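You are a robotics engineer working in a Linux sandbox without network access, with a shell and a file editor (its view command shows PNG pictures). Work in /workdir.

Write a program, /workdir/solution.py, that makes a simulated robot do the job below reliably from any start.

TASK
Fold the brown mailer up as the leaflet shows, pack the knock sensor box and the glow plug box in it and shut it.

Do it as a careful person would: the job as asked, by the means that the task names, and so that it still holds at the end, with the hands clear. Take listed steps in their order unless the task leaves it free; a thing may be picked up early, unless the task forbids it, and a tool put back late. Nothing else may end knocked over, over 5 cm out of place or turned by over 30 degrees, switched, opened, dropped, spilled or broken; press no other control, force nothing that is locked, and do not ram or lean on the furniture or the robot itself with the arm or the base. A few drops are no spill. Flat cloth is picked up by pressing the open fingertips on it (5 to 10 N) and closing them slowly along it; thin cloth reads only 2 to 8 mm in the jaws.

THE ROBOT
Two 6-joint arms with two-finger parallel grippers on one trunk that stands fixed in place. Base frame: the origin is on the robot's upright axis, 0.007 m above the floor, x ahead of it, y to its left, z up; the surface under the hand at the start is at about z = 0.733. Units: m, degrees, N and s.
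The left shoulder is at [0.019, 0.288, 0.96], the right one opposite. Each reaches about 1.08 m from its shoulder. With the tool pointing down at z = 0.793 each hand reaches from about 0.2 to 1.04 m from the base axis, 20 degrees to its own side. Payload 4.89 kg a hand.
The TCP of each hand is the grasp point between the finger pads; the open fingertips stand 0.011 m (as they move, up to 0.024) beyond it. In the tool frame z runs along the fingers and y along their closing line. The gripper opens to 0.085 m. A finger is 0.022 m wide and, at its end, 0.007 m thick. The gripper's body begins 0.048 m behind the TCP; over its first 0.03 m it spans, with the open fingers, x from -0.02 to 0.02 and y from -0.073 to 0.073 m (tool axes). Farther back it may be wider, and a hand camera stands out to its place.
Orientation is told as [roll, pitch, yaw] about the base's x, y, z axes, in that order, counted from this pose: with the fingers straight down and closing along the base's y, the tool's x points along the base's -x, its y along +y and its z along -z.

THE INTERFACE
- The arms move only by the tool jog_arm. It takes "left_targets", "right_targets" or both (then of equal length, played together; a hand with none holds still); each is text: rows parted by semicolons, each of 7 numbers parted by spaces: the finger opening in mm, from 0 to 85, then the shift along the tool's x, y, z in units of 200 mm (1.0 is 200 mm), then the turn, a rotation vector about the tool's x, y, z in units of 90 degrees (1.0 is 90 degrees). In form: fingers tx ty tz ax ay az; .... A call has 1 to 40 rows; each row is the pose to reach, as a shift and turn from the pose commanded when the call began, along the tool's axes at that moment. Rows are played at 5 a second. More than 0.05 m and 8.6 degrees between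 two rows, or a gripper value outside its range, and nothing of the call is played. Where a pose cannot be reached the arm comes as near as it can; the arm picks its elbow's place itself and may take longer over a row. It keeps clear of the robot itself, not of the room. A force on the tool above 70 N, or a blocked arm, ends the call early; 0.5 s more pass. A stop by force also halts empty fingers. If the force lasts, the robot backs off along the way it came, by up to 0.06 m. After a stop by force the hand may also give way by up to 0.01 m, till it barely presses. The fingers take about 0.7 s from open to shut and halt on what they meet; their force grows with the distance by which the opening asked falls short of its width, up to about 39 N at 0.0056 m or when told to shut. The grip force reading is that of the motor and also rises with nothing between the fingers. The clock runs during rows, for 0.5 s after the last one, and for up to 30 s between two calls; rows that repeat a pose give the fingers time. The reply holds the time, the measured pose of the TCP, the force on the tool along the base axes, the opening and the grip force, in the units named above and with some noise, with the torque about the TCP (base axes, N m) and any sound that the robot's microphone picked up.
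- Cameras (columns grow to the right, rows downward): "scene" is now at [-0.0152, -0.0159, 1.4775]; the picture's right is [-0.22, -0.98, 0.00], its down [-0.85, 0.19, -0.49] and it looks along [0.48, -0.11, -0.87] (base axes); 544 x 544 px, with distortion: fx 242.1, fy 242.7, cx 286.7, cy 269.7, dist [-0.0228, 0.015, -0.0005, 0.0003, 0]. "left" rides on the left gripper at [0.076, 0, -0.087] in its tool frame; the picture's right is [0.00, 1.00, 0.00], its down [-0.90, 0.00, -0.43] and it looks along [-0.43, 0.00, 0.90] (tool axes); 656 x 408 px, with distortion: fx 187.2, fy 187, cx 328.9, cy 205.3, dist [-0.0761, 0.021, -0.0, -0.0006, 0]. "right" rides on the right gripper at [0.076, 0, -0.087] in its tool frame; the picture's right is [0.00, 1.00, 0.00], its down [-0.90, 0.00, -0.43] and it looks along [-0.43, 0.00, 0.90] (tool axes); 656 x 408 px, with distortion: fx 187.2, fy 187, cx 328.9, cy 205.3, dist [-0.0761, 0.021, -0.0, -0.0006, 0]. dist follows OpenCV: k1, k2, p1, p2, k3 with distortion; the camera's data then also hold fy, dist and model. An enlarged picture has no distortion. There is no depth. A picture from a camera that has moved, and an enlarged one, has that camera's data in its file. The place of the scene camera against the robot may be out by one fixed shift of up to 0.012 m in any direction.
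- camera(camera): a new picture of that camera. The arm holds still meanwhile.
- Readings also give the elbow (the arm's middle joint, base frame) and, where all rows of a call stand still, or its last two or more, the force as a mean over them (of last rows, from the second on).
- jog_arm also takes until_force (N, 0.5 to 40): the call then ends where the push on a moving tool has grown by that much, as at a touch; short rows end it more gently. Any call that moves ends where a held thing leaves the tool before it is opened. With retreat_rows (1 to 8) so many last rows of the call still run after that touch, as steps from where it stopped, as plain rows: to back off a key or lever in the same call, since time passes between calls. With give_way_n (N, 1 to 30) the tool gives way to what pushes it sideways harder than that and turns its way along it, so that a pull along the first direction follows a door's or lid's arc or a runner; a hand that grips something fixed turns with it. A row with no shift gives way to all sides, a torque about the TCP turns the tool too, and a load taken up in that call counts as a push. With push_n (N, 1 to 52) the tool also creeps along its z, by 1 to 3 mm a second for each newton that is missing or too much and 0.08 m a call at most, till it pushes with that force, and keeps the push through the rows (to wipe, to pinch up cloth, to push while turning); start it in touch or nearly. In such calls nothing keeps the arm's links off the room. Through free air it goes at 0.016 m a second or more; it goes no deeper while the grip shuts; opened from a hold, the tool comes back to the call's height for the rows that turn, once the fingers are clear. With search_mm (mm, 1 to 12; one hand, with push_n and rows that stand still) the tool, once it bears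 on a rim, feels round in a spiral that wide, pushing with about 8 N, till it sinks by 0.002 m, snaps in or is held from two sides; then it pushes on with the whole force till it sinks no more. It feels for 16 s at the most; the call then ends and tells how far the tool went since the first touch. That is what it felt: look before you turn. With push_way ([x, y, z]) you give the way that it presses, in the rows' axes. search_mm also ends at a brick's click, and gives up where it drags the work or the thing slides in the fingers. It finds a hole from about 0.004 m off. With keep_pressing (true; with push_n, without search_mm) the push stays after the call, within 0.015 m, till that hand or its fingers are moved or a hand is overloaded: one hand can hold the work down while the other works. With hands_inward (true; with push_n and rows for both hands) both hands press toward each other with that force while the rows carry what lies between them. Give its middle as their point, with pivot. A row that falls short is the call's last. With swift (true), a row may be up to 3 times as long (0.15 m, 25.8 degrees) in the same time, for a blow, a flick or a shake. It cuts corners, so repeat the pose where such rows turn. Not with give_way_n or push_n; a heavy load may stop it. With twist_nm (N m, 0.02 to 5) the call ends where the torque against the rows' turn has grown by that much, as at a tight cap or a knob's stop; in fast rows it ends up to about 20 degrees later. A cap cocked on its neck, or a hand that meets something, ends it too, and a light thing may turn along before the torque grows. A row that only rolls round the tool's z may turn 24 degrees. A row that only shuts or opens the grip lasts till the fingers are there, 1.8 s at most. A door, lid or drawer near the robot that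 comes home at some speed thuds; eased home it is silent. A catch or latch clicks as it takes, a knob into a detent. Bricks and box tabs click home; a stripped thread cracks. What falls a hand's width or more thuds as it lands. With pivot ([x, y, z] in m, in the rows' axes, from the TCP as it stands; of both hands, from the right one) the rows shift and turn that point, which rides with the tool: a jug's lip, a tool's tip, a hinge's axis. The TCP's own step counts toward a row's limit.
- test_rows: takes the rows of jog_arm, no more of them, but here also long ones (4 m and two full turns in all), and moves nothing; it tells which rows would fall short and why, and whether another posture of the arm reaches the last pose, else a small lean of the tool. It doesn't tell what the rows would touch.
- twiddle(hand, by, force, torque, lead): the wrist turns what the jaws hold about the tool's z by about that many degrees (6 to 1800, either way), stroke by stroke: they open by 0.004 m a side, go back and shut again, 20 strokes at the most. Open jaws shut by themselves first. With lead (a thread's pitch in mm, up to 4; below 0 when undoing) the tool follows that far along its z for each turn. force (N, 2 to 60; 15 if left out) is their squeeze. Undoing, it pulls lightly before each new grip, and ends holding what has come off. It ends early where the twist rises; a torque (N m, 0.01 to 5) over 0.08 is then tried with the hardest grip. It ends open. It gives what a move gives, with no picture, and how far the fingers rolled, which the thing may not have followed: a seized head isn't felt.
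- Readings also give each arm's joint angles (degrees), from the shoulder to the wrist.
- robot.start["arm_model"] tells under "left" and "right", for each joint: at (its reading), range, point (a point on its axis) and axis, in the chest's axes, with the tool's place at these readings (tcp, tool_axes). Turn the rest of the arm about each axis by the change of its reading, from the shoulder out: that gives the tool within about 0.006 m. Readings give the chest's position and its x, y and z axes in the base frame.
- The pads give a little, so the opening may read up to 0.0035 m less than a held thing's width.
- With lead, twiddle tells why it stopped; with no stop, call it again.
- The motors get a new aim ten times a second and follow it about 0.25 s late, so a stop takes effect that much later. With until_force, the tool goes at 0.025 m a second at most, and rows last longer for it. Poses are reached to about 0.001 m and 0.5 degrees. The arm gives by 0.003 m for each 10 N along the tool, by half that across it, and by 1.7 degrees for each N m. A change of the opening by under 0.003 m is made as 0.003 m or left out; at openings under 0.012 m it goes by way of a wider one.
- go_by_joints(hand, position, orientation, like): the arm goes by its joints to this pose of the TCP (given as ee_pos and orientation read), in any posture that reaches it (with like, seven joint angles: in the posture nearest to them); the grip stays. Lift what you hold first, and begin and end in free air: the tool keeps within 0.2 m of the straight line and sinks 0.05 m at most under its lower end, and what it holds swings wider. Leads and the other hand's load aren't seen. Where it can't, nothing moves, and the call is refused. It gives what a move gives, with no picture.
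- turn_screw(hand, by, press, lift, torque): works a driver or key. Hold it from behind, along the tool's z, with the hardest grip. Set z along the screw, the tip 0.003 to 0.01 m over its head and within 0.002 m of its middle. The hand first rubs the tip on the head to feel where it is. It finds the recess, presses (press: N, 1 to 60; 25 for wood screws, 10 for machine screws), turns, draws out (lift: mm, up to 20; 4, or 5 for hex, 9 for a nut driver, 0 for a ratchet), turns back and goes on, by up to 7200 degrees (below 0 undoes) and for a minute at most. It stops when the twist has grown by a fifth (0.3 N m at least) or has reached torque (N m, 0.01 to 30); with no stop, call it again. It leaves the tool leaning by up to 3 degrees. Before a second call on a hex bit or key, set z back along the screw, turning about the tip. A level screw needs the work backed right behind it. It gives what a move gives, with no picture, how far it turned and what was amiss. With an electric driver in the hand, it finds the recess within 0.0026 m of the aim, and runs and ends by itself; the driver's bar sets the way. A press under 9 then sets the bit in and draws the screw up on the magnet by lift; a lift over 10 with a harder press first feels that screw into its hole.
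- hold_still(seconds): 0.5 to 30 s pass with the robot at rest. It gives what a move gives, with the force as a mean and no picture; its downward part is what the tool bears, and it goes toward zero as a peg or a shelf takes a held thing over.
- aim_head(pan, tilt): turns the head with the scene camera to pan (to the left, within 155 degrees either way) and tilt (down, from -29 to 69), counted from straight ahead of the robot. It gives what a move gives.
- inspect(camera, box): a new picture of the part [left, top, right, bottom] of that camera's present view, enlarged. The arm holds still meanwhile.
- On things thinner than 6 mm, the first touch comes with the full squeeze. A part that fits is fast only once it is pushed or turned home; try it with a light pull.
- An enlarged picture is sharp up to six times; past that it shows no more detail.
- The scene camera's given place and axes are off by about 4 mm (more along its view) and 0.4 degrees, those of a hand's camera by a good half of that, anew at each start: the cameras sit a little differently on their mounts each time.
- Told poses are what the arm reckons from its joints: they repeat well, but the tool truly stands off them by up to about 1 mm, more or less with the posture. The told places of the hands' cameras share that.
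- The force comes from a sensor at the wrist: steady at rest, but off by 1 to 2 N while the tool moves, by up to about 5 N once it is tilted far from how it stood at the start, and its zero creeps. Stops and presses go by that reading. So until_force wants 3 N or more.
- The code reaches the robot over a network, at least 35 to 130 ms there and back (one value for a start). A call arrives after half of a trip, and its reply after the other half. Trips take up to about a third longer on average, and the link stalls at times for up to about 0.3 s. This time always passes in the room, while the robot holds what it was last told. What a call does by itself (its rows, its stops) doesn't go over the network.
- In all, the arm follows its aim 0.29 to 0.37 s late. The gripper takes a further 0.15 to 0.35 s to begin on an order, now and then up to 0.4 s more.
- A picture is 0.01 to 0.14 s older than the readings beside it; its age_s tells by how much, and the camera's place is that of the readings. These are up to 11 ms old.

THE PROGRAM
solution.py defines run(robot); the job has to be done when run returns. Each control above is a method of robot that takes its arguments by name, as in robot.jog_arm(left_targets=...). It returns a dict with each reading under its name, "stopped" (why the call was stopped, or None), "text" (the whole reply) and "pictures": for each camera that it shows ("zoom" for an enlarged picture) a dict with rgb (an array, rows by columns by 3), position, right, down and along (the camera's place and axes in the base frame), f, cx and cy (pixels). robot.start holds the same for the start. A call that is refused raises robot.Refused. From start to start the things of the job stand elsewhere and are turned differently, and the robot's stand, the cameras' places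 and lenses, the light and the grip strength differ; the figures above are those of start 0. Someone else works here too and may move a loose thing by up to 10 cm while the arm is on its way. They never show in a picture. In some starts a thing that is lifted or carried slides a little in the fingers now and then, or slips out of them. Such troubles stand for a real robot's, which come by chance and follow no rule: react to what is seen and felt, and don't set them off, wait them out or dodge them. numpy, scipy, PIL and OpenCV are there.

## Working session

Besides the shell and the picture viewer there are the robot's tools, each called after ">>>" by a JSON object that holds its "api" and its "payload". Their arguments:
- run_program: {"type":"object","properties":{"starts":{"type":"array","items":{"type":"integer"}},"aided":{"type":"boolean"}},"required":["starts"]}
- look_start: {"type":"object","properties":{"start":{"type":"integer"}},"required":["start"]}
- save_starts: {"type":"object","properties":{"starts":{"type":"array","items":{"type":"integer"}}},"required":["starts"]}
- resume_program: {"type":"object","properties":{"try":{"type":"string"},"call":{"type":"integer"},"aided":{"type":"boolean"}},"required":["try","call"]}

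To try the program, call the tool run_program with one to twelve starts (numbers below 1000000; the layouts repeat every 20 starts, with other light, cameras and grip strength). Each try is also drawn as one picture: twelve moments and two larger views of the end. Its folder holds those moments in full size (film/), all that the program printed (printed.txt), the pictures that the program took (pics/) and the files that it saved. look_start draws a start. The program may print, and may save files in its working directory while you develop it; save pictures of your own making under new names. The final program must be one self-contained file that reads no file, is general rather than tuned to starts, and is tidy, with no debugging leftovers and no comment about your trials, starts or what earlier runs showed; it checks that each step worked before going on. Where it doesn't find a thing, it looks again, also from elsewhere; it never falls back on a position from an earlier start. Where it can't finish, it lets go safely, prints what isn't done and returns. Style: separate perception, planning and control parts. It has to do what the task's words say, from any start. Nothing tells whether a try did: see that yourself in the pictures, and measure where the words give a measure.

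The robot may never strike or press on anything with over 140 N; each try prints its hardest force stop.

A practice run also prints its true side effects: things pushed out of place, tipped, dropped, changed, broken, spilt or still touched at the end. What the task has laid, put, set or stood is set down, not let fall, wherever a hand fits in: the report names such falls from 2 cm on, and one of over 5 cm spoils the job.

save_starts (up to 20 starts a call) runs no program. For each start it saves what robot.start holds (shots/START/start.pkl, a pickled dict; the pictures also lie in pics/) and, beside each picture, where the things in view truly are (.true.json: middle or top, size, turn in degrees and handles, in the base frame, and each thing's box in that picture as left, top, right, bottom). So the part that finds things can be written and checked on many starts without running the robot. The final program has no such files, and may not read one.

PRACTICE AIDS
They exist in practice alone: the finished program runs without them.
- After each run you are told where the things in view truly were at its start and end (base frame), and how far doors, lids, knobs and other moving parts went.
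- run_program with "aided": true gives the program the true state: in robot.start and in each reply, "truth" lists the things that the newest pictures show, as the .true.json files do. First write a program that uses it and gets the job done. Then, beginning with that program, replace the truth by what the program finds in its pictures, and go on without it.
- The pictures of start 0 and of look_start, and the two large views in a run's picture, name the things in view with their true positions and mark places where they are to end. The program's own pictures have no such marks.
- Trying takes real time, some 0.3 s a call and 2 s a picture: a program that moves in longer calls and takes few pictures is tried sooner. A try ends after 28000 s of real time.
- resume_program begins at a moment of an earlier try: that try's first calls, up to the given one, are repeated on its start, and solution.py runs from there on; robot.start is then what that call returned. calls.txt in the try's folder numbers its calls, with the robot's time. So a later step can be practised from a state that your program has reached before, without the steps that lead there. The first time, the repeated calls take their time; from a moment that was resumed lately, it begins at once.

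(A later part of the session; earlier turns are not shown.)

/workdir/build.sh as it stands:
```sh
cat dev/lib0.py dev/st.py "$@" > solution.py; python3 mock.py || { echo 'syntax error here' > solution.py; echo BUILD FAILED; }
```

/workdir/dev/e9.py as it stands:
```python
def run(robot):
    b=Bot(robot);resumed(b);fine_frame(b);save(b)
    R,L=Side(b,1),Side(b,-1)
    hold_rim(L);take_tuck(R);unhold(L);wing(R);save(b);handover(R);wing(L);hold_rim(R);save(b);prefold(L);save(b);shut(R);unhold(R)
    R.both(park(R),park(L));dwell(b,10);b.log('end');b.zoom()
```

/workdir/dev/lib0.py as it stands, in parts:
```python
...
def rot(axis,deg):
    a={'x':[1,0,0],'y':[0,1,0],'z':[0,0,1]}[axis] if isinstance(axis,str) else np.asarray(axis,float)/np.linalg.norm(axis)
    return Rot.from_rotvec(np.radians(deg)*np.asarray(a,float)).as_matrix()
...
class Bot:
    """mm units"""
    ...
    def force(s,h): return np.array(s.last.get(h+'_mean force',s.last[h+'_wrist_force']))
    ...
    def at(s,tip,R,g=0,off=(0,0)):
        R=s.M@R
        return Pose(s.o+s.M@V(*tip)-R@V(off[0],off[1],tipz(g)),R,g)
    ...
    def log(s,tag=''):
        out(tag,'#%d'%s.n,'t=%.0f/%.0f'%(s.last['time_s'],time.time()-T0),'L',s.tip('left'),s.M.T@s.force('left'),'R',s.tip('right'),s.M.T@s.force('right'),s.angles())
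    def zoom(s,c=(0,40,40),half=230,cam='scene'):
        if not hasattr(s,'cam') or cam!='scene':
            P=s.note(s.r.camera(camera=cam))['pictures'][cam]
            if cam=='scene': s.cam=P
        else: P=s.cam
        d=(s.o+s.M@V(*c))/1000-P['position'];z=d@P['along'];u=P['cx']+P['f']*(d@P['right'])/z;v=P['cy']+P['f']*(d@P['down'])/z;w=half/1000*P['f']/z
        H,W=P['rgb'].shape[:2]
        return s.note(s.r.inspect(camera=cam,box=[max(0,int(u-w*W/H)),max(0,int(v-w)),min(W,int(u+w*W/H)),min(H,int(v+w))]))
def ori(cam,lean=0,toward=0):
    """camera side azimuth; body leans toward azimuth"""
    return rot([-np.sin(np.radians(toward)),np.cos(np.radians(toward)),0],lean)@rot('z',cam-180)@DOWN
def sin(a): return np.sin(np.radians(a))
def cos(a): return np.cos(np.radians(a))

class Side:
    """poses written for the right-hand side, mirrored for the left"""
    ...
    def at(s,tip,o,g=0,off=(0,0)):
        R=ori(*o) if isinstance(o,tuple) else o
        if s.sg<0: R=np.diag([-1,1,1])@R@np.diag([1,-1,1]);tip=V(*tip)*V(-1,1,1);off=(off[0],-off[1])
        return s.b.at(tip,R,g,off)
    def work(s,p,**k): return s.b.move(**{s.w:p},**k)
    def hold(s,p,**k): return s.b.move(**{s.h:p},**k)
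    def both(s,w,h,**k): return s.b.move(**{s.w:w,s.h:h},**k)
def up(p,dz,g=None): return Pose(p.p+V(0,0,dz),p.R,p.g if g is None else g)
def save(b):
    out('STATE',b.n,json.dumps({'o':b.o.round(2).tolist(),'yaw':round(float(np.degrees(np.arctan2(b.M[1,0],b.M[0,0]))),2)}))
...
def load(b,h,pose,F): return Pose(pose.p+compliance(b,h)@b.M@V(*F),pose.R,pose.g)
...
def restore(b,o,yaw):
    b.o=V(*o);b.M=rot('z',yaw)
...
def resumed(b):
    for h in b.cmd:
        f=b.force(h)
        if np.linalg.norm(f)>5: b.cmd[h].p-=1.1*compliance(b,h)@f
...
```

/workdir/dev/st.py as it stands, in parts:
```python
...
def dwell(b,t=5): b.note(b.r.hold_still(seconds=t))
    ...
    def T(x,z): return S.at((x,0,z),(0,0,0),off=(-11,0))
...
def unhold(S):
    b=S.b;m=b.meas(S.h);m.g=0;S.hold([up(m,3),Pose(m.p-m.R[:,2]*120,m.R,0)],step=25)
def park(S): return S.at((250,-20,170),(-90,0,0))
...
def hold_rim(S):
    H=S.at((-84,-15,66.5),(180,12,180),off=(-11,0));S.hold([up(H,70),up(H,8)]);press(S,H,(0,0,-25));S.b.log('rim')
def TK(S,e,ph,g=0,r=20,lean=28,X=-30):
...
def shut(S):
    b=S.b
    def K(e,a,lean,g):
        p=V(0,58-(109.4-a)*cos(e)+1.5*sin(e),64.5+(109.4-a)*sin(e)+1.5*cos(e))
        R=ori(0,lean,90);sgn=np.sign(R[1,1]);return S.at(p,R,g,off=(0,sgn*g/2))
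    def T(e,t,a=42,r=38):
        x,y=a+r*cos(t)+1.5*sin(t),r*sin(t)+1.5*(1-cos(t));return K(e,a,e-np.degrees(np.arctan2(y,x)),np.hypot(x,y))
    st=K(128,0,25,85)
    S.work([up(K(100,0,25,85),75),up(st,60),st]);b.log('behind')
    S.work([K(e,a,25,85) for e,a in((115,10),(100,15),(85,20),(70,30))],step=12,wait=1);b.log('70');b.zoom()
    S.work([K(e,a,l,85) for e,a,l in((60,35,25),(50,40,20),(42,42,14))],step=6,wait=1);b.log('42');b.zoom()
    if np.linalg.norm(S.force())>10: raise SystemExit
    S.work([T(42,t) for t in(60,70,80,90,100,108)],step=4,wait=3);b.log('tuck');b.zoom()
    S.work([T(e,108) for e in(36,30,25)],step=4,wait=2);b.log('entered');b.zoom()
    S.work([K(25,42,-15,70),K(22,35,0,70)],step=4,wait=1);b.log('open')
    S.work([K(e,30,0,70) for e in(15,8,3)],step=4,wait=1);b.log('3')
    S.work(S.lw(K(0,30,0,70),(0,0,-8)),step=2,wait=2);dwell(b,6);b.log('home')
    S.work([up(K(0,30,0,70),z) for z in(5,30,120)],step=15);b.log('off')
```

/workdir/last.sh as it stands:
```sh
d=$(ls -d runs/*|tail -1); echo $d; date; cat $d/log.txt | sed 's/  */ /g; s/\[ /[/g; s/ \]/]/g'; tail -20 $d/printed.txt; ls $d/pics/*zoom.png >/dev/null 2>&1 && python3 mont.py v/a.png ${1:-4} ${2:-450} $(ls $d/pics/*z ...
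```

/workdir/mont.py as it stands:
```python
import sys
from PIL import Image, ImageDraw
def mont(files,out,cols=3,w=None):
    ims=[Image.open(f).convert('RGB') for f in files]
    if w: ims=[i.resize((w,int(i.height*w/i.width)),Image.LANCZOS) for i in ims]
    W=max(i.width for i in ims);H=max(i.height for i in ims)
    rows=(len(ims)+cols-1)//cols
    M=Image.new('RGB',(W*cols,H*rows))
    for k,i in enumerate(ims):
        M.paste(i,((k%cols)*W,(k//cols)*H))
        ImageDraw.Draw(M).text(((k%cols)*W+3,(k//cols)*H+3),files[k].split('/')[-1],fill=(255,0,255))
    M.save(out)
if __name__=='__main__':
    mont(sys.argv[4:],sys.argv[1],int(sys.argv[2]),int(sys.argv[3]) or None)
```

```bash
cd /workdir && sh last.sh 3 450
```

```text
runs/033_start9
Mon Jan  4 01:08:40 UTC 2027
STATE 0 {"o": [461.6, 24.0, 730.0], "yaw": -87.14}
edge #3 L(-230.0 -0.2 0.8)F(-9 -0 2) R(35.7 0.4 5.0)F(5 2 45) bw=88 fw=88 lbe=88 lfe=84 l=-35 rfe=90 riw=86 rlw=-1 row=90 rwt=94 yaw=-87
lifted #4 L(-175.8 -0.6 62.7)F(-2 0 3) liw=73 lwt=11
off #5 L(-181.5 -0.0 77.9) liw=34 lwt=-1
grip 2.7 #8 L(-157.1 -0.4 34.3)F(-8 1 1) liw=78 low=2 lwt=12 x=1
50 #9 L(-131.3 -0.5 84.7)F(-3 -1 1) lfe=86 liw=37 low=51 lwt=2
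90 #11 L(-88.3 -0.2 100.0)F(-2 -1 1) lbe=90 lfe=90 liw=4 low=90 lwt=-3
off #13 L(-135.0 -0.1 130.6)F(-1 0 -1) lbe=88 liw=27 low=47 lwt=1
behind #15 L(-218.2 14.4 85.5) R(35.7 0.4 5.0)F(6 -1 46) lfe=85
110 #16 L(-67.1 14.5 52.2)F(-0 1 1) lbe=90 lfe=90 liw=101 low=90 lwt=12
 >> ['stopped in row 12 (left hand): the held thing left the tool; the commanded pose is now the measured one']
160 g=21.7/2 #18 L(-79.2 14.7 28.5)F(0 1 -1) R(35.5 0.3 5.0)F(4 1 53) liw=134 lwt=25
lean g=22.8/5 #19 L(-78.9 14.6 30.0)F(-0 1 -1)
 >> ['stopped in row 14 (left hand): the held thing left the tool; the commanded pose is now the measured one']
press g=17.9/6 #21 L(-81.7 14.5 14.9)F(4 14 49) R(35.5 0.7 5.1)F(3 4 52) liw=116 lwt=55 y=1 yaw=-88
 >> ['heard: click, click', 'stopped in row 6 (left hand): the held thing left the tool; the commanded pose is now the measured one']
13 g=12.5/1 #23 L(-84.4 14.7 11.0)F(0 17 45) R(35.3 0.8 5.1)F(5 2 53) liw=86 lwt=95
0 g=9.9/40 #24 L(-85.7 14.9 11.4)F(-1 4 26)
 sync left [-2.4 0.1 -0.3]
open g=60.4/0 #25 L(-85.1 12.9 129.8)F(-1 1 -1) lwt=94
STATE 26 {"o": [461.6, 24.0, 730.0], "yaw": -87.14}
STATE 29 {"o": [462.33, 24.0, 730.0], "yaw": -87.67}
grip 44.5/13 #31 L(-249.8 -20.3 170.1) R(293.7 42.4 9.7) x=-0 y=-0
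in #33 R(-0.4 13.3 26.0) z=3 tilt=3
out #34 R(-0.1 13.7 120.1) tf=40 y=8 z=0 tilt=0
[-1.2 19.7 12.] 92.0
grip 23.6/14 #36 L(-303.3 18.2 13.7) R(250.0 -20.4 169.8)
in #38 L(-1.1 -24.1 49.4)F(-15 -3 58) bw=89 fw=91
out #39 L(-0.0 -25.4 120.9) fw=90 y=-0
[0.8 -28.4 14.] 92.0
STATE 41 {"o": [462.33, 24.0, 730.0], "yaw": -87.67}
```

View /workdir/v/a.png

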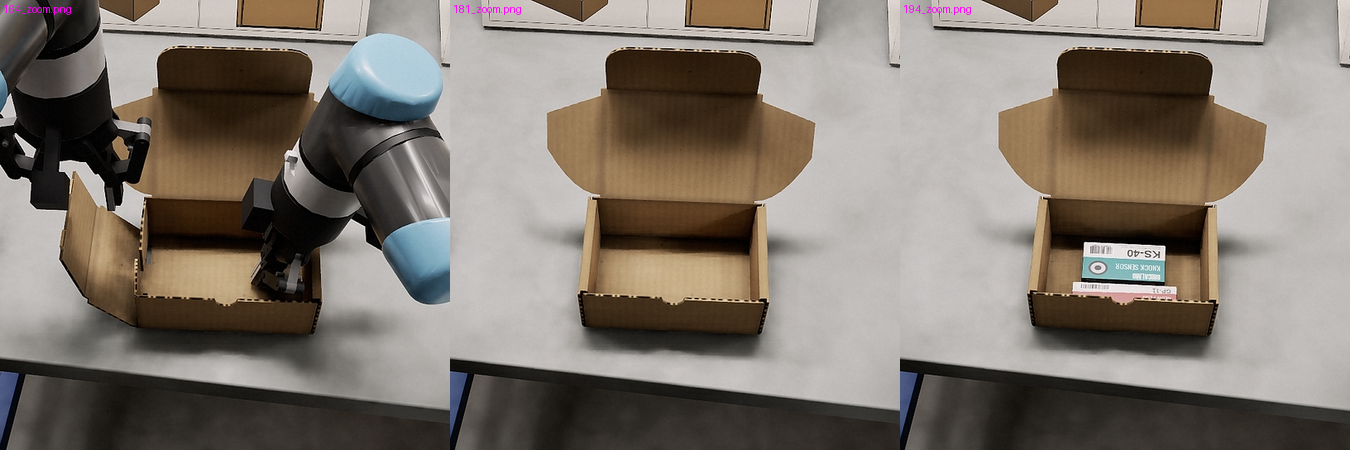

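```bash
cd /workdir; sh build.sh dev/e9.py; tail -2 runs/033_start9/calls.txt
```

```text
mock ok 95
153 380.4 s jog_arm
154 380.5 s inspect
```

>>> {"api": "resume_program", "payload": {"try": "033_start9", "call": 153, "aided": true}}

```text
start 9: the program ran to its end; ended at 512 s after 52 calls; force stops 0; side effects: none; picture: runs/034_start9/film.png
truly, at the start (base frame, m): brown mailer middle [0.519, 0.032, 0.732], turned -81.0 degrees; knock sensor box middle [0.517, -0.268, 0.739], turned 13.0 degrees; brown mailer inside top [0.523, 0.033, 0.733], turned -81.0 degrees; glow plug box middle [0.469, 0.327, 0.741], turned 121.0 degrees; brown mailer right inner wall middle [0.547, -0.155, 0.732], turned to 0.0 degrees (shut 90.0, open 0.0); brown mailer right wall top middle [0.542, -0.121, 0.732], turned to 0.0 degrees (shut 90.0, open 0.0); brown mailer left lid wing middle [0.676, 0.158, 0.732], turned to 0.0 degrees (shut 90.0, open 0.0); brown mailer right back ear middle [0.621, -0.064, 0.732], turned to 0.0 degrees (shut 90.0, open 0.0); brown mailer right outer wall middle [0.537, -0.087, 0.732], turned to -0.0 degrees (shut 90.0, open 0.0); brown mailer left back ear middle [0.588, 0.154, 0.732], turned to 0.0 degrees (shut 90.0, open 0.0); brown mailer right lid wing middle [0.707, -0.041, 0.732], turned to 0.0 degrees (shut 90.0, open 0.0); brown mailer right front ear middle [0.45, -0.09, 0.732], turned to -0.0 degrees (shut 90.0, open 0.0); brown mailer left inner wall middle [0.49, 0.219, 0.732], turned to 0.0 degrees (shut 90.0, open 0.0); brown mailer left wall top middle [0.495, 0.185, 0.732], turned to 0.0 degrees (shut 90.0, open 0.0); leaflet middle [0.922, 0.088, 0.863], turned -89.0 degrees; brown mailer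 lid middle [0.691, 0.058, 0.732], turned to -0.0 degrees (shut 90.0, open 0.0)
truly, at the end (base frame, m): brown mailer middle [0.463, 0.023, 0.732], turned -88.0 degrees; knock sensor box middle [0.476, 0.024, 0.742], turned 93.0 degrees; brown mailer inside top [0.467, 0.023, 0.733], turned -88.0 degrees; glow plug box middle [0.434, 0.02, 0.744], turned 93.0 degrees; brown mailer right wall top middle [0.467, -0.063, 0.795], turned to 93.3 degrees (shut 90.0, open 0.0); brown mailer left wall top middle [0.459, 0.108, 0.795], turned to 93.4 degrees (shut 90.0, open 0.0); brown mailer right lid wing middle [0.464, -0.052, 0.807], turned to 97.1 degrees (shut 90.0, open 0.0); brown mailer left lid wing middle [0.458, 0.095, 0.807], turned to 101.6 degrees (shut 90.0, open 0.0); brown mailer right outer wall middle [0.467, -0.066, 0.764], turned to 89.6 degrees (shut 90.0, open 0.0); brown mailer left outer wall middle [0.459, 0.111, 0.764], turned to 89.6 degrees (shut 90.0, open 0.0); brown mailer right front ear middle [0.435, -0.064, 0.762], turned to 89.5 degrees (shut 90.0, open 0.0); brown mailer left front ear middle [0.428, 0.106, 0.762], turned to 89.5 degrees (shut 90.0, open 0.0); brown mailer right inner wall middle [0.466, -0.059, 0.764], turned to 86.1 degrees (shut 90.0, open 0.0); brown mailer left inner wall middle [0.459, 0.104, 0.764], turned to 85.9 degrees (shut 90.0, open 0.0); brown mailer right back ear middle [0.498, -0.061, 0.762], turned to 89.5 degrees (shut 90.0, open 0.0); brown mailer left back ear middle [0.491, 0.109, 0.762], turned to 89.5 degrees (shut 90.0, open 0.0)
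truly, parts that move: brown mailer right inner wall turns from 90 (shut) to 0 (open) degrees: 0 at the start, 0 to 86.1 on the way, 86.1 at the end; brown mailer right wall top turns from 90 (shut) to 0 (open) degrees: 0 at the start, 0 to 93.6 on the way, 93.3 at the end; brown mailer left lid wing turns from 90 (shut) to 0 (open) degrees: 0 at the start, 0 to 172 on the way, 101.6 at the end; brown mailer right back ear turns from 90 (shut) to 0 (open) degrees: 0 at the start, 0 to 89.5 on the way, 89.5 at the end; brown mailer right outer wall turns from 90 (shut) to 0 (open) degrees: -0 at the start, -0 to 89.6 on the way, 89.6 at the end; brown mailer left back ear turns from 90 (shut) to 0 (open) degrees: 0 at the start, 0 to 90.1 on the way, 89.5 at the end; brown mailer right lid wing turns from 90 (shut) to 0 (open) degrees: 0 at the start, -1.1 to 172 on the way, 97.1 at the end; brown mailer right front ear turns from 90 (shut) to 0 (open) degrees: -0 at the start, -0 to 89.5 on the way, 89.5 at the end
```

```bash
cd /workdir && sh last.sh 4 400 8
```

```text
runs/034_start9
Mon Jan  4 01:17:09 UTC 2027
STATE 0 {"o": [462.0, 24.0, 730.0], "yaw": -88.1}
rim #2 L(-250.2 -21.7 170.8) R(94.3 -14.9 63.6)F(0 -1 23) bw=90 fw=90 lbe=90 lfe=90 liw=86 low=90 lwt=94 l=-36 rbe=90 rfe=90 riw=86 rlw=-1 row=90 rwt=93 tf=40 yaw=-88
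astride #3 L(-30.4 113.1 171.2)F(-0 -1 -0)
tuck 2.7 #4 L(-29.5 59.0 199.8)F(2 1 14) bw=91 l=-4 tf=3
press #5 L(-29.4 59.9 199.7)F(3 1 27)
behind wing #7 L(-29.6 60.8 199.6)F(3 2 27) R(111.2 86.4 129.6) tf=4
30 #8 L(-29.3 59.8 199.7)F(2 -0 28) R(119.7 50.2 129.5)F(1 3 0) rlw=27
80 #9 R(93.9 21.2 129.5)F(2 1 -0) rlw=76 yaw=-89
130 #10 L(-29.5 60.6 199.5)F(2 2 27) R(61.9 21.4 131.1)F(3 -0 -0) l=-5 rlw=126 x=-1
170 #12 R(41.2 42.9 132.3)F(2 -3 -0) rlw=172 x=0 yaw=-88
off #15 R(167.6 23.0 159.1) rlw=102
STATE 15 {"o": [462.0, 24.0, 730.0], "yaw": -88.1}
both 2.7 #16 L(-29.9 59.6 199.7)F(1 0 27) R(30.1 59.7 193.5)F(-0 1 -0) tf=3
over #17 L(-189.9 39.8 259.8)F(-0 -1 -0) R(30.0 59.8 193.5)F(1 2 14)
behind wing #18 L(-111.7 85.8 128.8)F(-0 -2 -0)
30 #19 L(-119.9 49.7 129.6)F(0 1 -0) llw=24 y=-2 yaw=-87
80 #20 L(-94.6 21.5 129.1)F(-2 -0 -1) llw=75
130 #21 L(-61.3 20.9 130.6)F(-3 -2 -0) llw=130
170 #23 L(-41.1 42.2 131.7)F(-2 -5 -1) R(30.6 60.3 192.9)F(1 4 11) llw=172 y=0 yaw=-89
off #25 L(-167.6 22.4 158.6)F(-0 -2 -1) llw=102 yaw=-88
rim #27 L(-94.3 -14.4 63.8)F(-1 -0 24) R(30.4 59.5 193.0)F(0 2 12)
STATE 27 {"o": [462.0, 24.0, 730.0], "yaw": -88.1}
105 #29 R(30.1 132.9 141.5)F(2 -0 3) bw=88 l=-51 rlw=97 tf=104
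up #31 R(30.1 41.7 184.8)F(3 0 -0) bw=91 l=-2 tf=60
off #32 R(63.1 15.1 224.8)F(2 0 -0) l=-15 tf=58
STATE 33 {"o": [462.0, 24.0, 730.0], "yaw": -88.1}
behind #34 R(0.2 88.8 168.0)F(0 -1 3) l=-13 tf=77
70 #35 L(-94.6 -14.4 63.7)F(-3 -2 24) R(-0.0 -3.0 160.0)F(-1 4 6) l=12 tf=39
42 #37 L(-94.9 -15.5 63.4)F(-2 -3 24) R(0.4 -32.7 124.0)F(3 -5 8) l=50 tf=-26 y=-1
tuck #39 R(0.1 -16.8 110.3)F(2 -7 7) bw=86 l=63 tf=-48
entered #41 R(-0.1 -27.0 86.1)F(3 -7 5) l=79 tf=-46 x=1 y=1
open #43 R(-0.2 -45.2 95.6)F(0 -1 4) l=66 tf=-38
3 #44 L(-94.7 -14.7 63.3)F(-1 -2 24) R(-0.0 -56.6 70.8)F(0 -4 3) l=87 tf=-41
home #46 R(-0.3 -56.4 65.1)F(0 -0 7) l=90 tf=-45
 >> ['stopped in row 4 (right hand): the held thing left the tool; the commanded pose is now the measured one']
off #48 R(0.5 -57.2 185.7) bw=90 l=56 tf=-7
end #51 L(-250.2 -19.7 169.2) R(250.2 -20.0 169.5)
```

View /workdir/v/a.png

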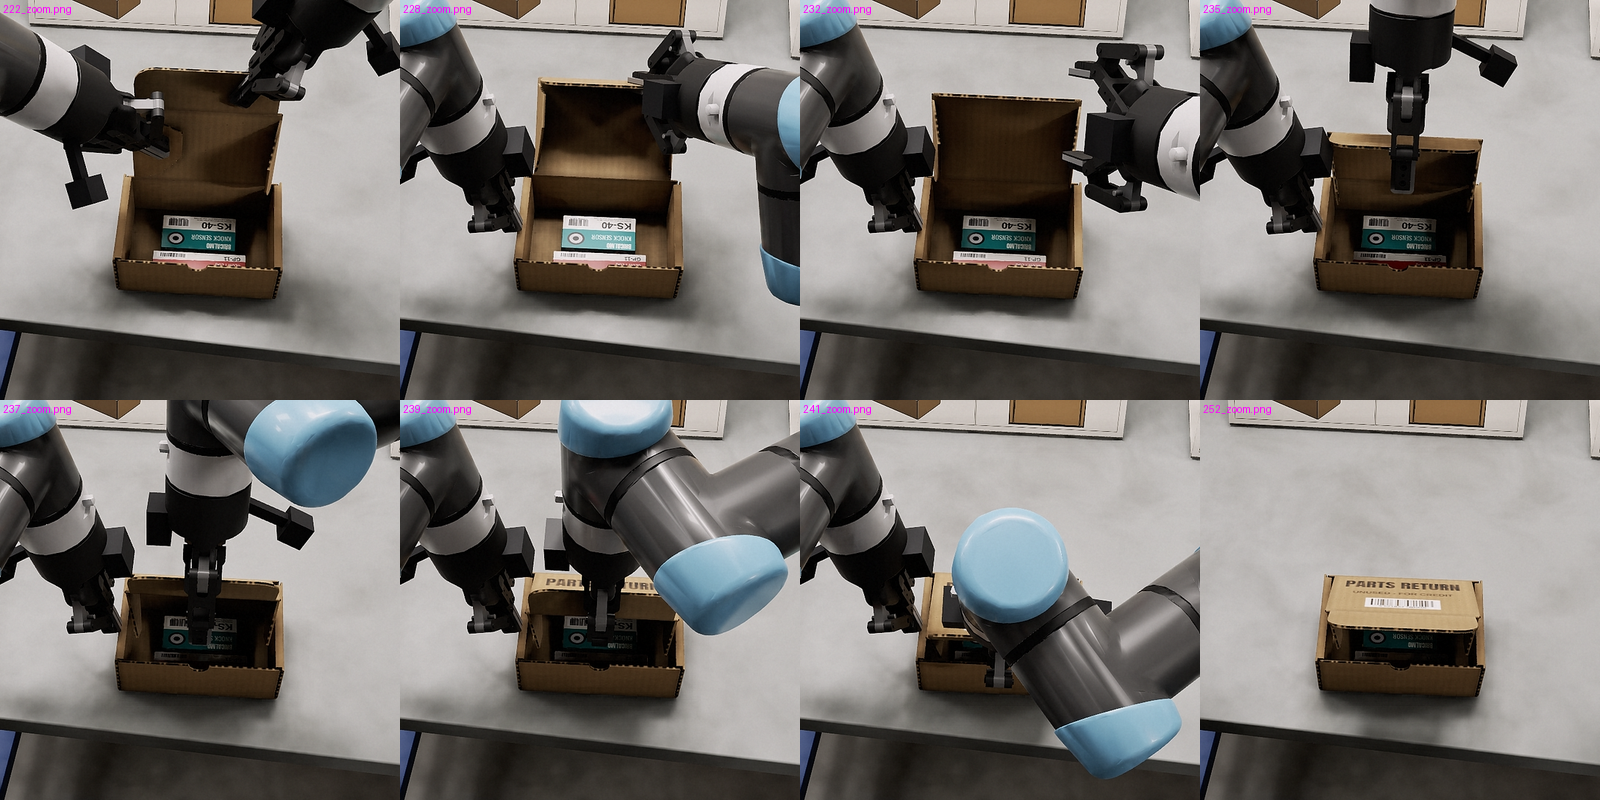

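```bash
cd /workdir; python3 - <<'E'
s=open('dev/st.py').read()
i=s.index("    st=K(128,0,25,85)");j=s.index("    if np.linalg.norm(S.force())>10: raise SystemExit\n    S.work([T(42")
s=s[:i]+'''    def F(e,r=82): return S.at((0,58-r*cos(e)+1.5*sin(e)+6.5,64.5+r*sin(e)+1.5*cos(e)),(0,0,0))
    S.work([S.at((70,60,260),(0,0,0)),S.at((0,140,250),(0,0,0)),S.at((0,140,145),(0,0,0))]);b.log('behind')
    S.work([F(e) for e in range(90,19,-10)],step=12);dwell(b,3);b.log('20')
    S.work([F(e) for e in range(30,61,10)]+[up(F(60),45)],step=15);b.log('off')
    S.work([up(T(50,45),55),up(T(50,45),55),up(T(50,45),15)],step=15,wait=1);b.log('over');save(b)
    S.work([T(50,50),T(44,58)],step=5,wait=1);b.log('on');b.zoom()
'''+s[j:]
open('dev/st.py','w').write(s)
E
cat > dev/e10.py <<'E'
def run(robot):
    b=Bot(robot);resumed(b);restore(b,[462.0, 24.0, 730.0],-88.1)
    R,L=Side(b,1),Side(b,-1)
    shut(R);unhold(R)
    R.both(park(R),park(L));dwell(b,20);b.log('end');b.zoom()
E
sh build.sh dev/e10.py; sed -n 184,188p runs/034_start9/calls.txt
```

```text
mock ok 34
184 461.4 s jog_arm
185 463.4 s jog_arm
186 463.4 s inspect
187 466.9 s jog_arm
188 470.1 s jog_arm
```

>>> {"api": "resume_program", "payload": {"try": "034_start9", "call": 185, "aided": true}}

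```text
start 9: the program ran to its end; ended at 529 s after 21 calls; force stops 0; side effects: none; picture: runs/035_start9/film.png
truly, at the start (base frame, m): brown mailer middle [0.519, 0.032, 0.732], turned -81.0 degrees; knock sensor box middle [0.517, -0.268, 0.739], turned 13.0 degrees; brown mailer inside top [0.523, 0.033, 0.733], turned -81.0 degrees; glow plug box middle [0.469, 0.327, 0.741], turned 121.0 degrees; brown mailer right inner wall middle [0.547, -0.155, 0.732], turned to 0.0 degrees (shut 90.0, open 0.0); brown mailer right wall top middle [0.542, -0.121, 0.732], turned to 0.0 degrees (shut 90.0, open 0.0); brown mailer left lid wing middle [0.676, 0.158, 0.732], turned to 0.0 degrees (shut 90.0, open 0.0); brown mailer right back ear middle [0.621, -0.064, 0.732], turned to 0.0 degrees (shut 90.0, open 0.0); brown mailer right outer wall middle [0.537, -0.087, 0.732], turned to -0.0 degrees (shut 90.0, open 0.0); brown mailer left back ear middle [0.588, 0.154, 0.732], turned to 0.0 degrees (shut 90.0, open 0.0); brown mailer right lid wing middle [0.707, -0.041, 0.732], turned to 0.0 degrees (shut 90.0, open 0.0); brown mailer right front ear middle [0.45, -0.09, 0.732], turned to -0.0 degrees (shut 90.0, open 0.0); brown mailer left inner wall middle [0.49, 0.219, 0.732], turned to 0.0 degrees (shut 90.0, open 0.0); brown mailer left wall top middle [0.495, 0.185, 0.732], turned to 0.0 degrees (shut 90.0, open 0.0); leaflet middle [0.922, 0.088, 0.863], turned -89.0 degrees; brown mailer lid middle [0.691, 0.058, 0.732], turned to -0.0 degrees (shut 90.0, open 0.0)
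truly, at the end (base frame, m): brown mailer middle [0.456, 0.021, 0.732], turned -92.0 degrees; knock sensor box middle [0.469, 0.021, 0.742], turned 89.0 degrees; brown mailer inside top [0.46, 0.021, 0.733], turned -92.0 degrees; glow plug box middle [0.427, 0.02, 0.744], turned 89.0 degrees; brown mailer right wall top middle [0.454, -0.064, 0.795], turned to 93.3 degrees (shut 90.0, open 0.0); brown mailer right lid wing middle [0.45, -0.053, 0.807], turned to 97.1 degrees (shut 90.0, open 0.0); brown mailer left wall top middle [0.458, 0.106, 0.795], turned to 93.4 degrees (shut 90.0, open 0.0); brown mailer left lid wing middle [0.455, 0.093, 0.808], turned to 101.6 degrees (shut 90.0, open 0.0); brown mailer right outer wall middle [0.453, -0.068, 0.764], turned to 89.6 degrees (shut 90.0, open 0.0); brown mailer right inner wall middle [0.454, -0.061, 0.764], turned to 86.0 degrees (shut 90.0, open 0.0); brown mailer left outer wall middle [0.458, 0.109, 0.764], turned to 89.6 degrees (shut 90.0, open 0.0); brown mailer left inner wall middle [0.458, 0.102, 0.764], turned to 85.9 degrees (shut 90.0, open 0.0); brown mailer tuck flap middle [0.394, 0.022, 0.866], turned to 16.0 degrees (shut 90.0, open 0.0); brown mailer lid middle [0.466, 0.021, 0.826], turned to 54.3 degrees (shut 90.0, open 0.0); caliper pad middle [0.499, -0.449, 0.778], turned -92.0 degrees; caliper pad middle [0.563, -0.451, 0.778], turned 88.0 degrees
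truly, parts that move: brown mailer right inner wall turns from 90 (shut) to 0 (open) degrees: 0 at the start, 0 to 86 on the way, 86 at the end; brown mailer right wall top turns from 90 (shut) to 0 (open) degrees: 0 at the start, 0 to 93.4 on the way, 93.3 at the end; brown mailer left lid wing turns from 90 (shut) to 0 (open) degrees: 0 at the start, 0 to 172 on the way, 101.6 at the end; brown mailer right back ear turns from 90 (shut) to 0 (open) degrees: 0 at the start, 0 to 0 on the way, 0 at the end; brown mailer right outer wall turns from 90 (shut) to 0 (open) degrees: -0 at the start, -0 to 89.6 on the way, 89.6 at the end; brown mailer left back ear turns from 90 (shut) to 0 (open) degrees: 0 at the start, 0 to 90 on the way, 89.5 at the end; brown mailer right lid wing turns from 90 (shut) to 0 (open) degrees: 0 at the start, -1.1 to 172 on the way, 97.1 at the end; brown mailer right front ear turns from 90 (shut) to 0 (open) degrees: -0 at the start, -0 to -0 on the way, -0 at the end
```

```bash
cd /workdir && sh last.sh 4 400 4
```

```text
runs/035_start9
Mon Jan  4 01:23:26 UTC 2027
behind #1 L(-94.2 -14.2 63.7)F(-1 -1 25) R(0.4 140.5 145.2) bw=91 fw=90 lbe=90 liw=86 llw=102 low=90 lwt=93 l=-15 riw=86 rlw=97 rwt=93 tf=58 yaw=-88
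20 #3 L(-94.4 -15.3 63.1)F(-2 -3 24) R(0.0 -11.8 94.4)F(-1 0 2) l=65 tf=10 x=3 y=-6 yaw=-92
off #4 R(0.4 25.1 181.9) l=34
over #5 R(0.2 -16.9 151.0)F(-1 -0 1) l=39 tf=17
STATE 5 {"o": [462.0, 24.0, 730.0], "yaw": -88.1}
on #6 R(-0.1 -23.3 123.9)F(-1 0 1) l=54 tf=19
tuck #9 R(-0.2 -15.4 108.2)F(-0 0 2) l=67 tf=21
entered #11 R(0.2 -24.8 84.1)F(0 0 2) l=86
open #13 R(-0.1 -45.1 94.7) l=73
3 #14 R(-0.3 -56.3 71.4)F(-1 1 2) l=84 row=90 tf=22
home #16 R(0.0 -55.8 66.8)F(-0 1 8) l=88 tf=15
off #17 R(0.3 -56.2 186.3) l=54 tf=16
 sync left [0.8 -0.9 2.9]
end #20 L(-249.4 -19.5 172.9) R(250.0 -19.2 170.5)
```

View /workdir/v/a.png

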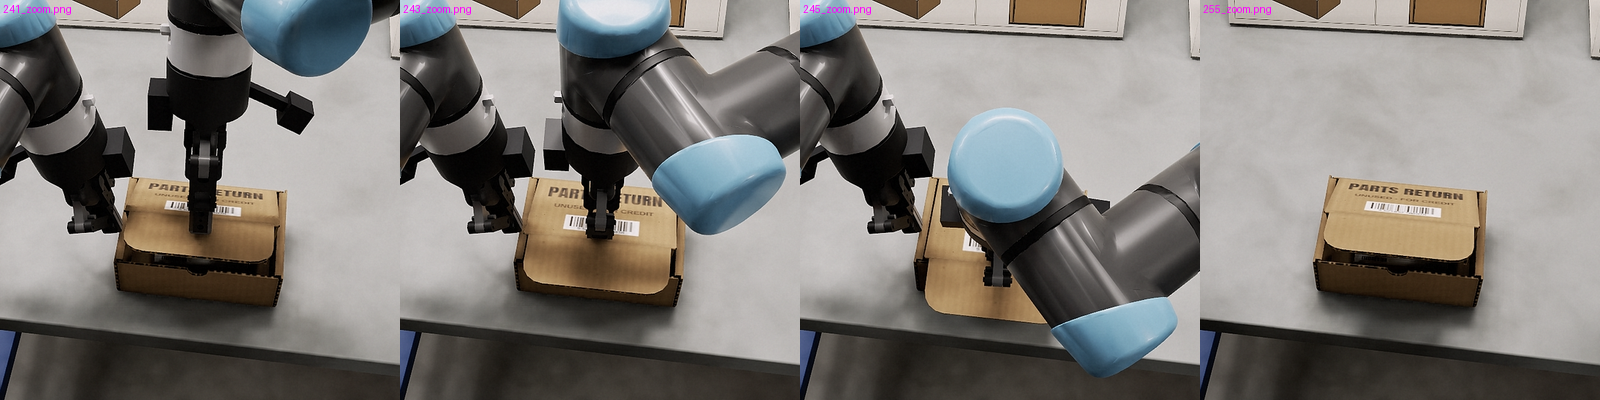

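```bash
cd /workdir && python3 - <<'E'
s=open('dev/st.py').read()
s=s.replace("H=S.at((-84,-15,66.5),(180,12,180),off=(-11,0));S.hold([up(H,70),up(H,8)])","H=S.at((-83,-40,67),rot('y',-10)@ori(180,28,-90),off=(-11,-6.5));S.hold([up(H,70),up(H,8)])")
open('dev/st.py','w').write(s)
E
sed -i 's/    shut(R);unhold(R)/    unhold(R);hold_rim(R);shut(R);unhold(R)/' dev/e10.py; sh build.sh dev/e10.py
```

```text
mock ok 44
```

>>> {"api": "resume_program", "payload": {"try": "034_start9", "call": 185, "aided": true}}

```text
start 9: the program ran to its end; ended at 535 s after 25 calls; force stops 0; side effects: none; picture: runs/036_start9/film.png
truly, at the start (base frame, m): brown mailer middle [0.519, 0.032, 0.732], turned -81.0 degrees; knock sensor box middle [0.517, -0.268, 0.739], turned 13.0 degrees; brown mailer inside top [0.523, 0.033, 0.733], turned -81.0 degrees; glow plug box middle [0.469, 0.327, 0.741], turned 121.0 degrees; brown mailer right inner wall middle [0.547, -0.155, 0.732], turned to 0.0 degrees (shut 90.0, open 0.0); brown mailer right wall top middle [0.542, -0.121, 0.732], turned to 0.0 degrees (shut 90.0, open 0.0); brown mailer left lid wing middle [0.676, 0.158, 0.732], turned to 0.0 degrees (shut 90.0, open 0.0); brown mailer right back ear middle [0.621, -0.064, 0.732], turned to 0.0 degrees (shut 90.0, open 0.0); brown mailer right outer wall middle [0.537, -0.087, 0.732], turned to -0.0 degrees (shut 90.0, open 0.0); brown mailer left back ear middle [0.588, 0.154, 0.732], turned to 0.0 degrees (shut 90.0, open 0.0); brown mailer right lid wing middle [0.707, -0.041, 0.732], turned to 0.0 degrees (shut 90.0, open 0.0); brown mailer right front ear middle [0.45, -0.09, 0.732], turned to -0.0 degrees (shut 90.0, open 0.0);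 brown mailer left inner wall middle [0.49, 0.219, 0.732], turned to 0.0 degrees (shut 90.0, open 0.0); brown mailer left wall top middle [0.495, 0.185, 0.732], turned to 0.0 degrees (shut 90.0, open 0.0); leaflet middle [0.922, 0.088, 0.863], turned -89.0 degrees; brown mailer lid middle [0.691, 0.058, 0.732], turned to -0.0 degrees (shut 90.0, open 0.0)
truly, at the end (base frame, m): brown mailer middle [0.462, 0.025, 0.732], turned -88.0 degrees; knock sensor box middle [0.474, 0.026, 0.742], turned 92.0 degrees; brown mailer left wall top middle [0.459, 0.11, 0.795], turned to 93.4 degrees (shut 90.0, open 0.0); brown mailer right wall top middle [0.464, -0.06, 0.795], turned to 93.3 degrees (shut 90.0, open 0.0); brown mailer left outer wall middle [0.459, 0.113, 0.764], turned to 89.6 degrees (shut 90.0, open 0.0); brown mailer right outer wall middle [0.464, -0.064, 0.764], turned to 89.6 degrees (shut 90.0, open 0.0); brown mailer left inner wall middle [0.459, 0.106, 0.764], turned to 85.9 degrees (shut 90.0, open 0.0); brown mailer right inner wall middle [0.464, -0.056, 0.764], turned to 86.0 degrees (shut 90.0, open 0.0); brown mailer left lid wing middle [0.46, 0.097, 0.771], turned to 101.6 degrees (shut 90.0, open 0.0); brown mailer right lid wing middle [0.465, -0.049, 0.77], turned to 97.1 degrees (shut 90.0, open 0.0); caliper pad middle [0.499, -0.449, 0.778], turned -92.0 degrees; brown mailer lid middle [0.462, 0.025, 0.793], turned to 90.7 degrees (shut 90.0, open 0.0); caliper pad middle [0.563, -0.451, 0.778], turned 88.0 degrees; brown mailer tuck flap middle [0.408, 0.023, 0.764], turned to 88.9 degrees (shut 90.0, open 0.0); brown mailer front wall middle [0.405, 0.023, 0.763], turned to 89.4 degrees (shut 90.0, open 0.0); pad holder middle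 [0.531, -0.45, 0.742], turned -92.0 degrees
truly, parts that move: brown mailer right inner wall turns from 90 (shut) to 0 (open) degrees: 0 at the start, 0 to 86 on the way, 86 at the end; brown mailer right wall top turns from 90 (shut) to 0 (open) degrees: 0 at the start, 0 to 93.4 on the way, 93.3 at the end; brown mailer left lid wing turns from 90 (shut) to 0 (open) degrees: 0 at the start, 0 to 101.8 on the way, 101.6 at the end; brown mailer right back ear turns from 90 (shut) to 0 (open) degrees: 0 at the start, 0 to 0 on the way, 0 at the end; brown mailer right outer wall turns from 90 (shut) to 0 (open) degrees: -0 at the start, -0 to 89.6 on the way, 89.6 at the end; brown mailer left back ear turns from 90 (shut) to 0 (open) degrees: 0 at the start, 0 to 0 on the way, 0 at the end; brown mailer right lid wing turns from 90 (shut) to 0 (open) degrees: 0 at the start, 0 to 97.1 on the way, 97.1 at the end; brown mailer right front ear turns from 90 (shut) to 0 (open) degrees: -0 at the start, -0 to -0 on the way, -0 at the end
```

```bash
cd /workdir && sh last.sh 4 400 4
```

```text
runs/036_start9
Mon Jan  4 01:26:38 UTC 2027
rim #4 L(-95.3 -34.8 64.9)F(1 -2 26) R(62.4 15.4 224.6)F(2 0 -0) bw=91 fw=90 lfe=90 liw=86 llw=102 low=90 lwt=93 l=-15 riw=86 rlw=97 row=90 rwt=93 tf=58 yaw=-88
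behind #5 R(-0.1 140.2 144.4)
20 #7 R(0.3 -11.7 94.8)F(-1 -0 2) l=66
off #8 R(0.2 25.1 181.6) l=36
over #9 R(0.3 -17.0 150.3)
STATE 9 {"o": [462.0, 24.0, 730.0], "yaw": -88.1}
on #10 R(0.7 -23.6 124.1) l=42 tf=63
tuck #13 R(-0.2 -16.3 108.9)F(1 -3 3) bw=90 l=51 tf=107
entered #15 R(-0.1 -25.8 85.0)F(-0 -3 2) l=69
open #17 R(0.6 -45.4 94.8) tf=103
3 #18 R(-0.1 -56.4 71.4)F(-0 -1 3) l=84 tf=95
home #20 R(-0.1 -56.6 63.7)F(-1 1 2) l=91 tf=89
off #21 R(0.5 -55.9 186.7) bw=91
 sync left [1.1 -0.9 2.]
end #24 L(-249.9 -19.8 169.8) R(250.0 -19.5 170.0)
```

View /workdir/v/a.png

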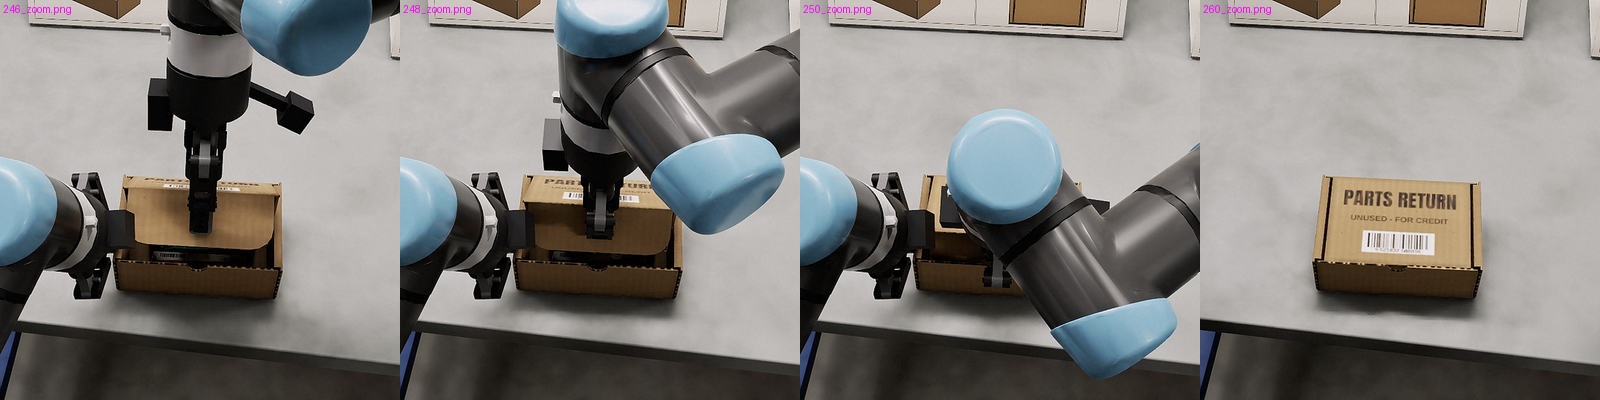

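```bash
cd /workdir; cp dev/st.py dev/st_v1.py; cat top.py | head -40; python3 - <<'E'
import json,pickle,numpy as np
for n in range(20):
    t=json.load(open(f'shots/{n}/pics/000_scene.true.json'));t=t if isinstance(t,list) else t['things']
    d={x['name']:x for x in t};s=pickle.load(open(f'shots/{n}/start.pkl','rb'))
    f=lambda k:'%4.0f %4.0f %4.0f'%(d[k]['centre'][0]*1e3,d[k]['centre'][1]*1e3,d[k]['yaw']) if k in d else '-'
    print(n,'M',f('brown mailer'),'K',f('knock sensor box'),'G',f('glow plug box'),'L',f('leaflet'),[d[k]['size'] for k in('brown mailer','knock sensor box','glow plug box')] if n in(0,1,7,13) else '')
print(s['arm_model']['right']['range'],s['arm_model']['left']['range'],list(s.keys()),list(s['pictures']['scene'].keys()))
E
```

```text
import pickle,numpy as np,cv2,json
def proj(P,X):
    d=X-P['position'];z=d@P['along'];x=d@P['right']/z;y=d@P['down']/z
    k=P.get('dist',np.zeros(5));r=x*x+y*y;f=1+k[0]*r+k[1]*r*r
    return P['cx']+P['f']*(x*f+2*k[2]*x*y+k[3]*(r+2*x*x)),P['cy']+P.get('fy',P['f'])*(y*f+k[2]*(r+2*y*y)+2*k[3]*x*y)
ims=[]
for s in range(20):
    d=pickle.load(open(f'shots/{s}/start.pkl','rb'));P=d['pictures']['scene']
    Y,X=np.meshgrid(np.arange(.65,-.8,-.003),np.arange(1.15,.1,-.003))
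    u,v=proj(P,np.stack([X,Y,X*0+.74],-1))
    o=cv2.remap(P['rgb'][...,::-1].copy(),u.astype('f4'),v.astype('f4'),cv2.INTER_CUBIC)
    for x in np.arange(.2,1.1,.1):
        for y in np.arange(-.7,.65,.1): cv2.circle(o,(int((.65-y)/.003),int((1.15-x)/.003)),2 if abs(x-.5)<.01 or abs(y)<.01 else 1,(255,0,255),-1)
    cv2.putText(o,str(s),(5,20),0,.7,(0,255,0),2);ims.append(o)
cv2.imwrite('v/a.png',np.vstack([np.hstack(ims[i:i+4]) for i in range(0,20,4)]))
0 M  509  -42 -157 K  483 -344  -44 G  629  207   34 L - [[0.176, 0.113, 0.003], [0.085, 0.045, 0.018], [0.105, 0.024, 0.021]]
1 M  396   28  -88 K  561 -322 -127 G  612  285  -60 L  832    9  -90 [[0.176, 0.113, 0.003], [0.085, 0.045, 0.018], [0.105, 0.024, 0.021]]
2 M  435  -27 -122 K  472 -336  -69 G  497  257   68 L  806    0  -90 
3 M  533   97  -52 K  542 -254 -136 G  482  349   38 L - 
4 M  486 -109  -76 K  513 -382  170 G  542  242 -169 L  881  -14  -89 
5 M  481  -26 -155 K  373 -275    6 G  483  246  129 L  847   -7  -89 
6 M  530  -99  -87 K  659 -297   54 G  696  119  123 L - 
7 M  728   71  -37 K  793 -299  -10 G  610  310  -40 L - [[0.176, 0.113, 0.003], [0.085, 0.045, 0.018], [0.105, 0.024, 0.021]]
8 M  509  -20  -66 K  393 -310  142 G  465  264  -14 L  869  -88  -98 
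9 M  519   32  -81 K  517 -268   13 G  469  327  121 L  922   88  -89 
10 M  454 -127  -89 K  449 -407  -10 G  662   98  -11 L - 
11 M  409  -62 -123 K  382 -402 -179 G  637  104   45 L  749 -564  -96 
12 M  511 -116   -7 K  575 -298  163 G  533  229  -14 L  867   81  -83 
13 M  474 -114  -83 K  650 -353  179 G  671  133  126 L - [[0.176, 0.113, 0.003], [0.085, 0.045, 0.018], [0.105, 0.024, 0.021]]
14 M  451   44  172 K  325 -334  132 G  386  259  -58 L  822  -41  -95 
15 M  433   93  -95 K  400 -235  -47 G  413  357   33 L  816   93  -89 
16 M  551   53 -124 K  495 -313   77 G  778  305  -28 L  924 -451  -94 
17 M  439  -43  -72 K  440 -424  162 G  492  248 -175 L  804 -569  -97 
18 M  431   11  -76 K  681 -292 -141 G  626  280 -102 L  816  147  -81 
19 M  486  -40  -61 K  708 -259 -178 G  597  230  164 L - 
[[-170.0, 170.0], [-95.0, 112.0], [0.0, 0.0], [2.0, 164.0], [-66.0, 273.0], [-170.0, 170.0], [-175.0, 175.0]] [[-170.0, 170.0], [-95.0, 112.0], [0.0, 0.0], [2.0, 164.0], [-66.0, 273.0], [-170.0, 170.0], [-175.0, 175.0]] ['stopped', 'text', 'time_s', 'left_ee_pos', 'left_orientation', 'left_wrist_force', 'left_ft_torque', 'left_finger_gap', 'left_gripper_force', 'left_joint angles', 'left_elbow', 'right_ee_pos', 'right_orientation', 'right_wrist_force', 'right_ft_torque', 'right_finger_gap', 'right_gripper_force', 'right_joint angles', 'right_elbow', 'chest position', 'chest axes', 'head pan, tilt', 'pictures', 'arm_model'] ['position', 'right', 'down', 'along', 'f', 'cx', 'cy', 'fy', 'dist', 'model', 'age_s', 'rgb']
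```

```bash
cd /workdir && python3 top.py
```

```text
(no output)
```

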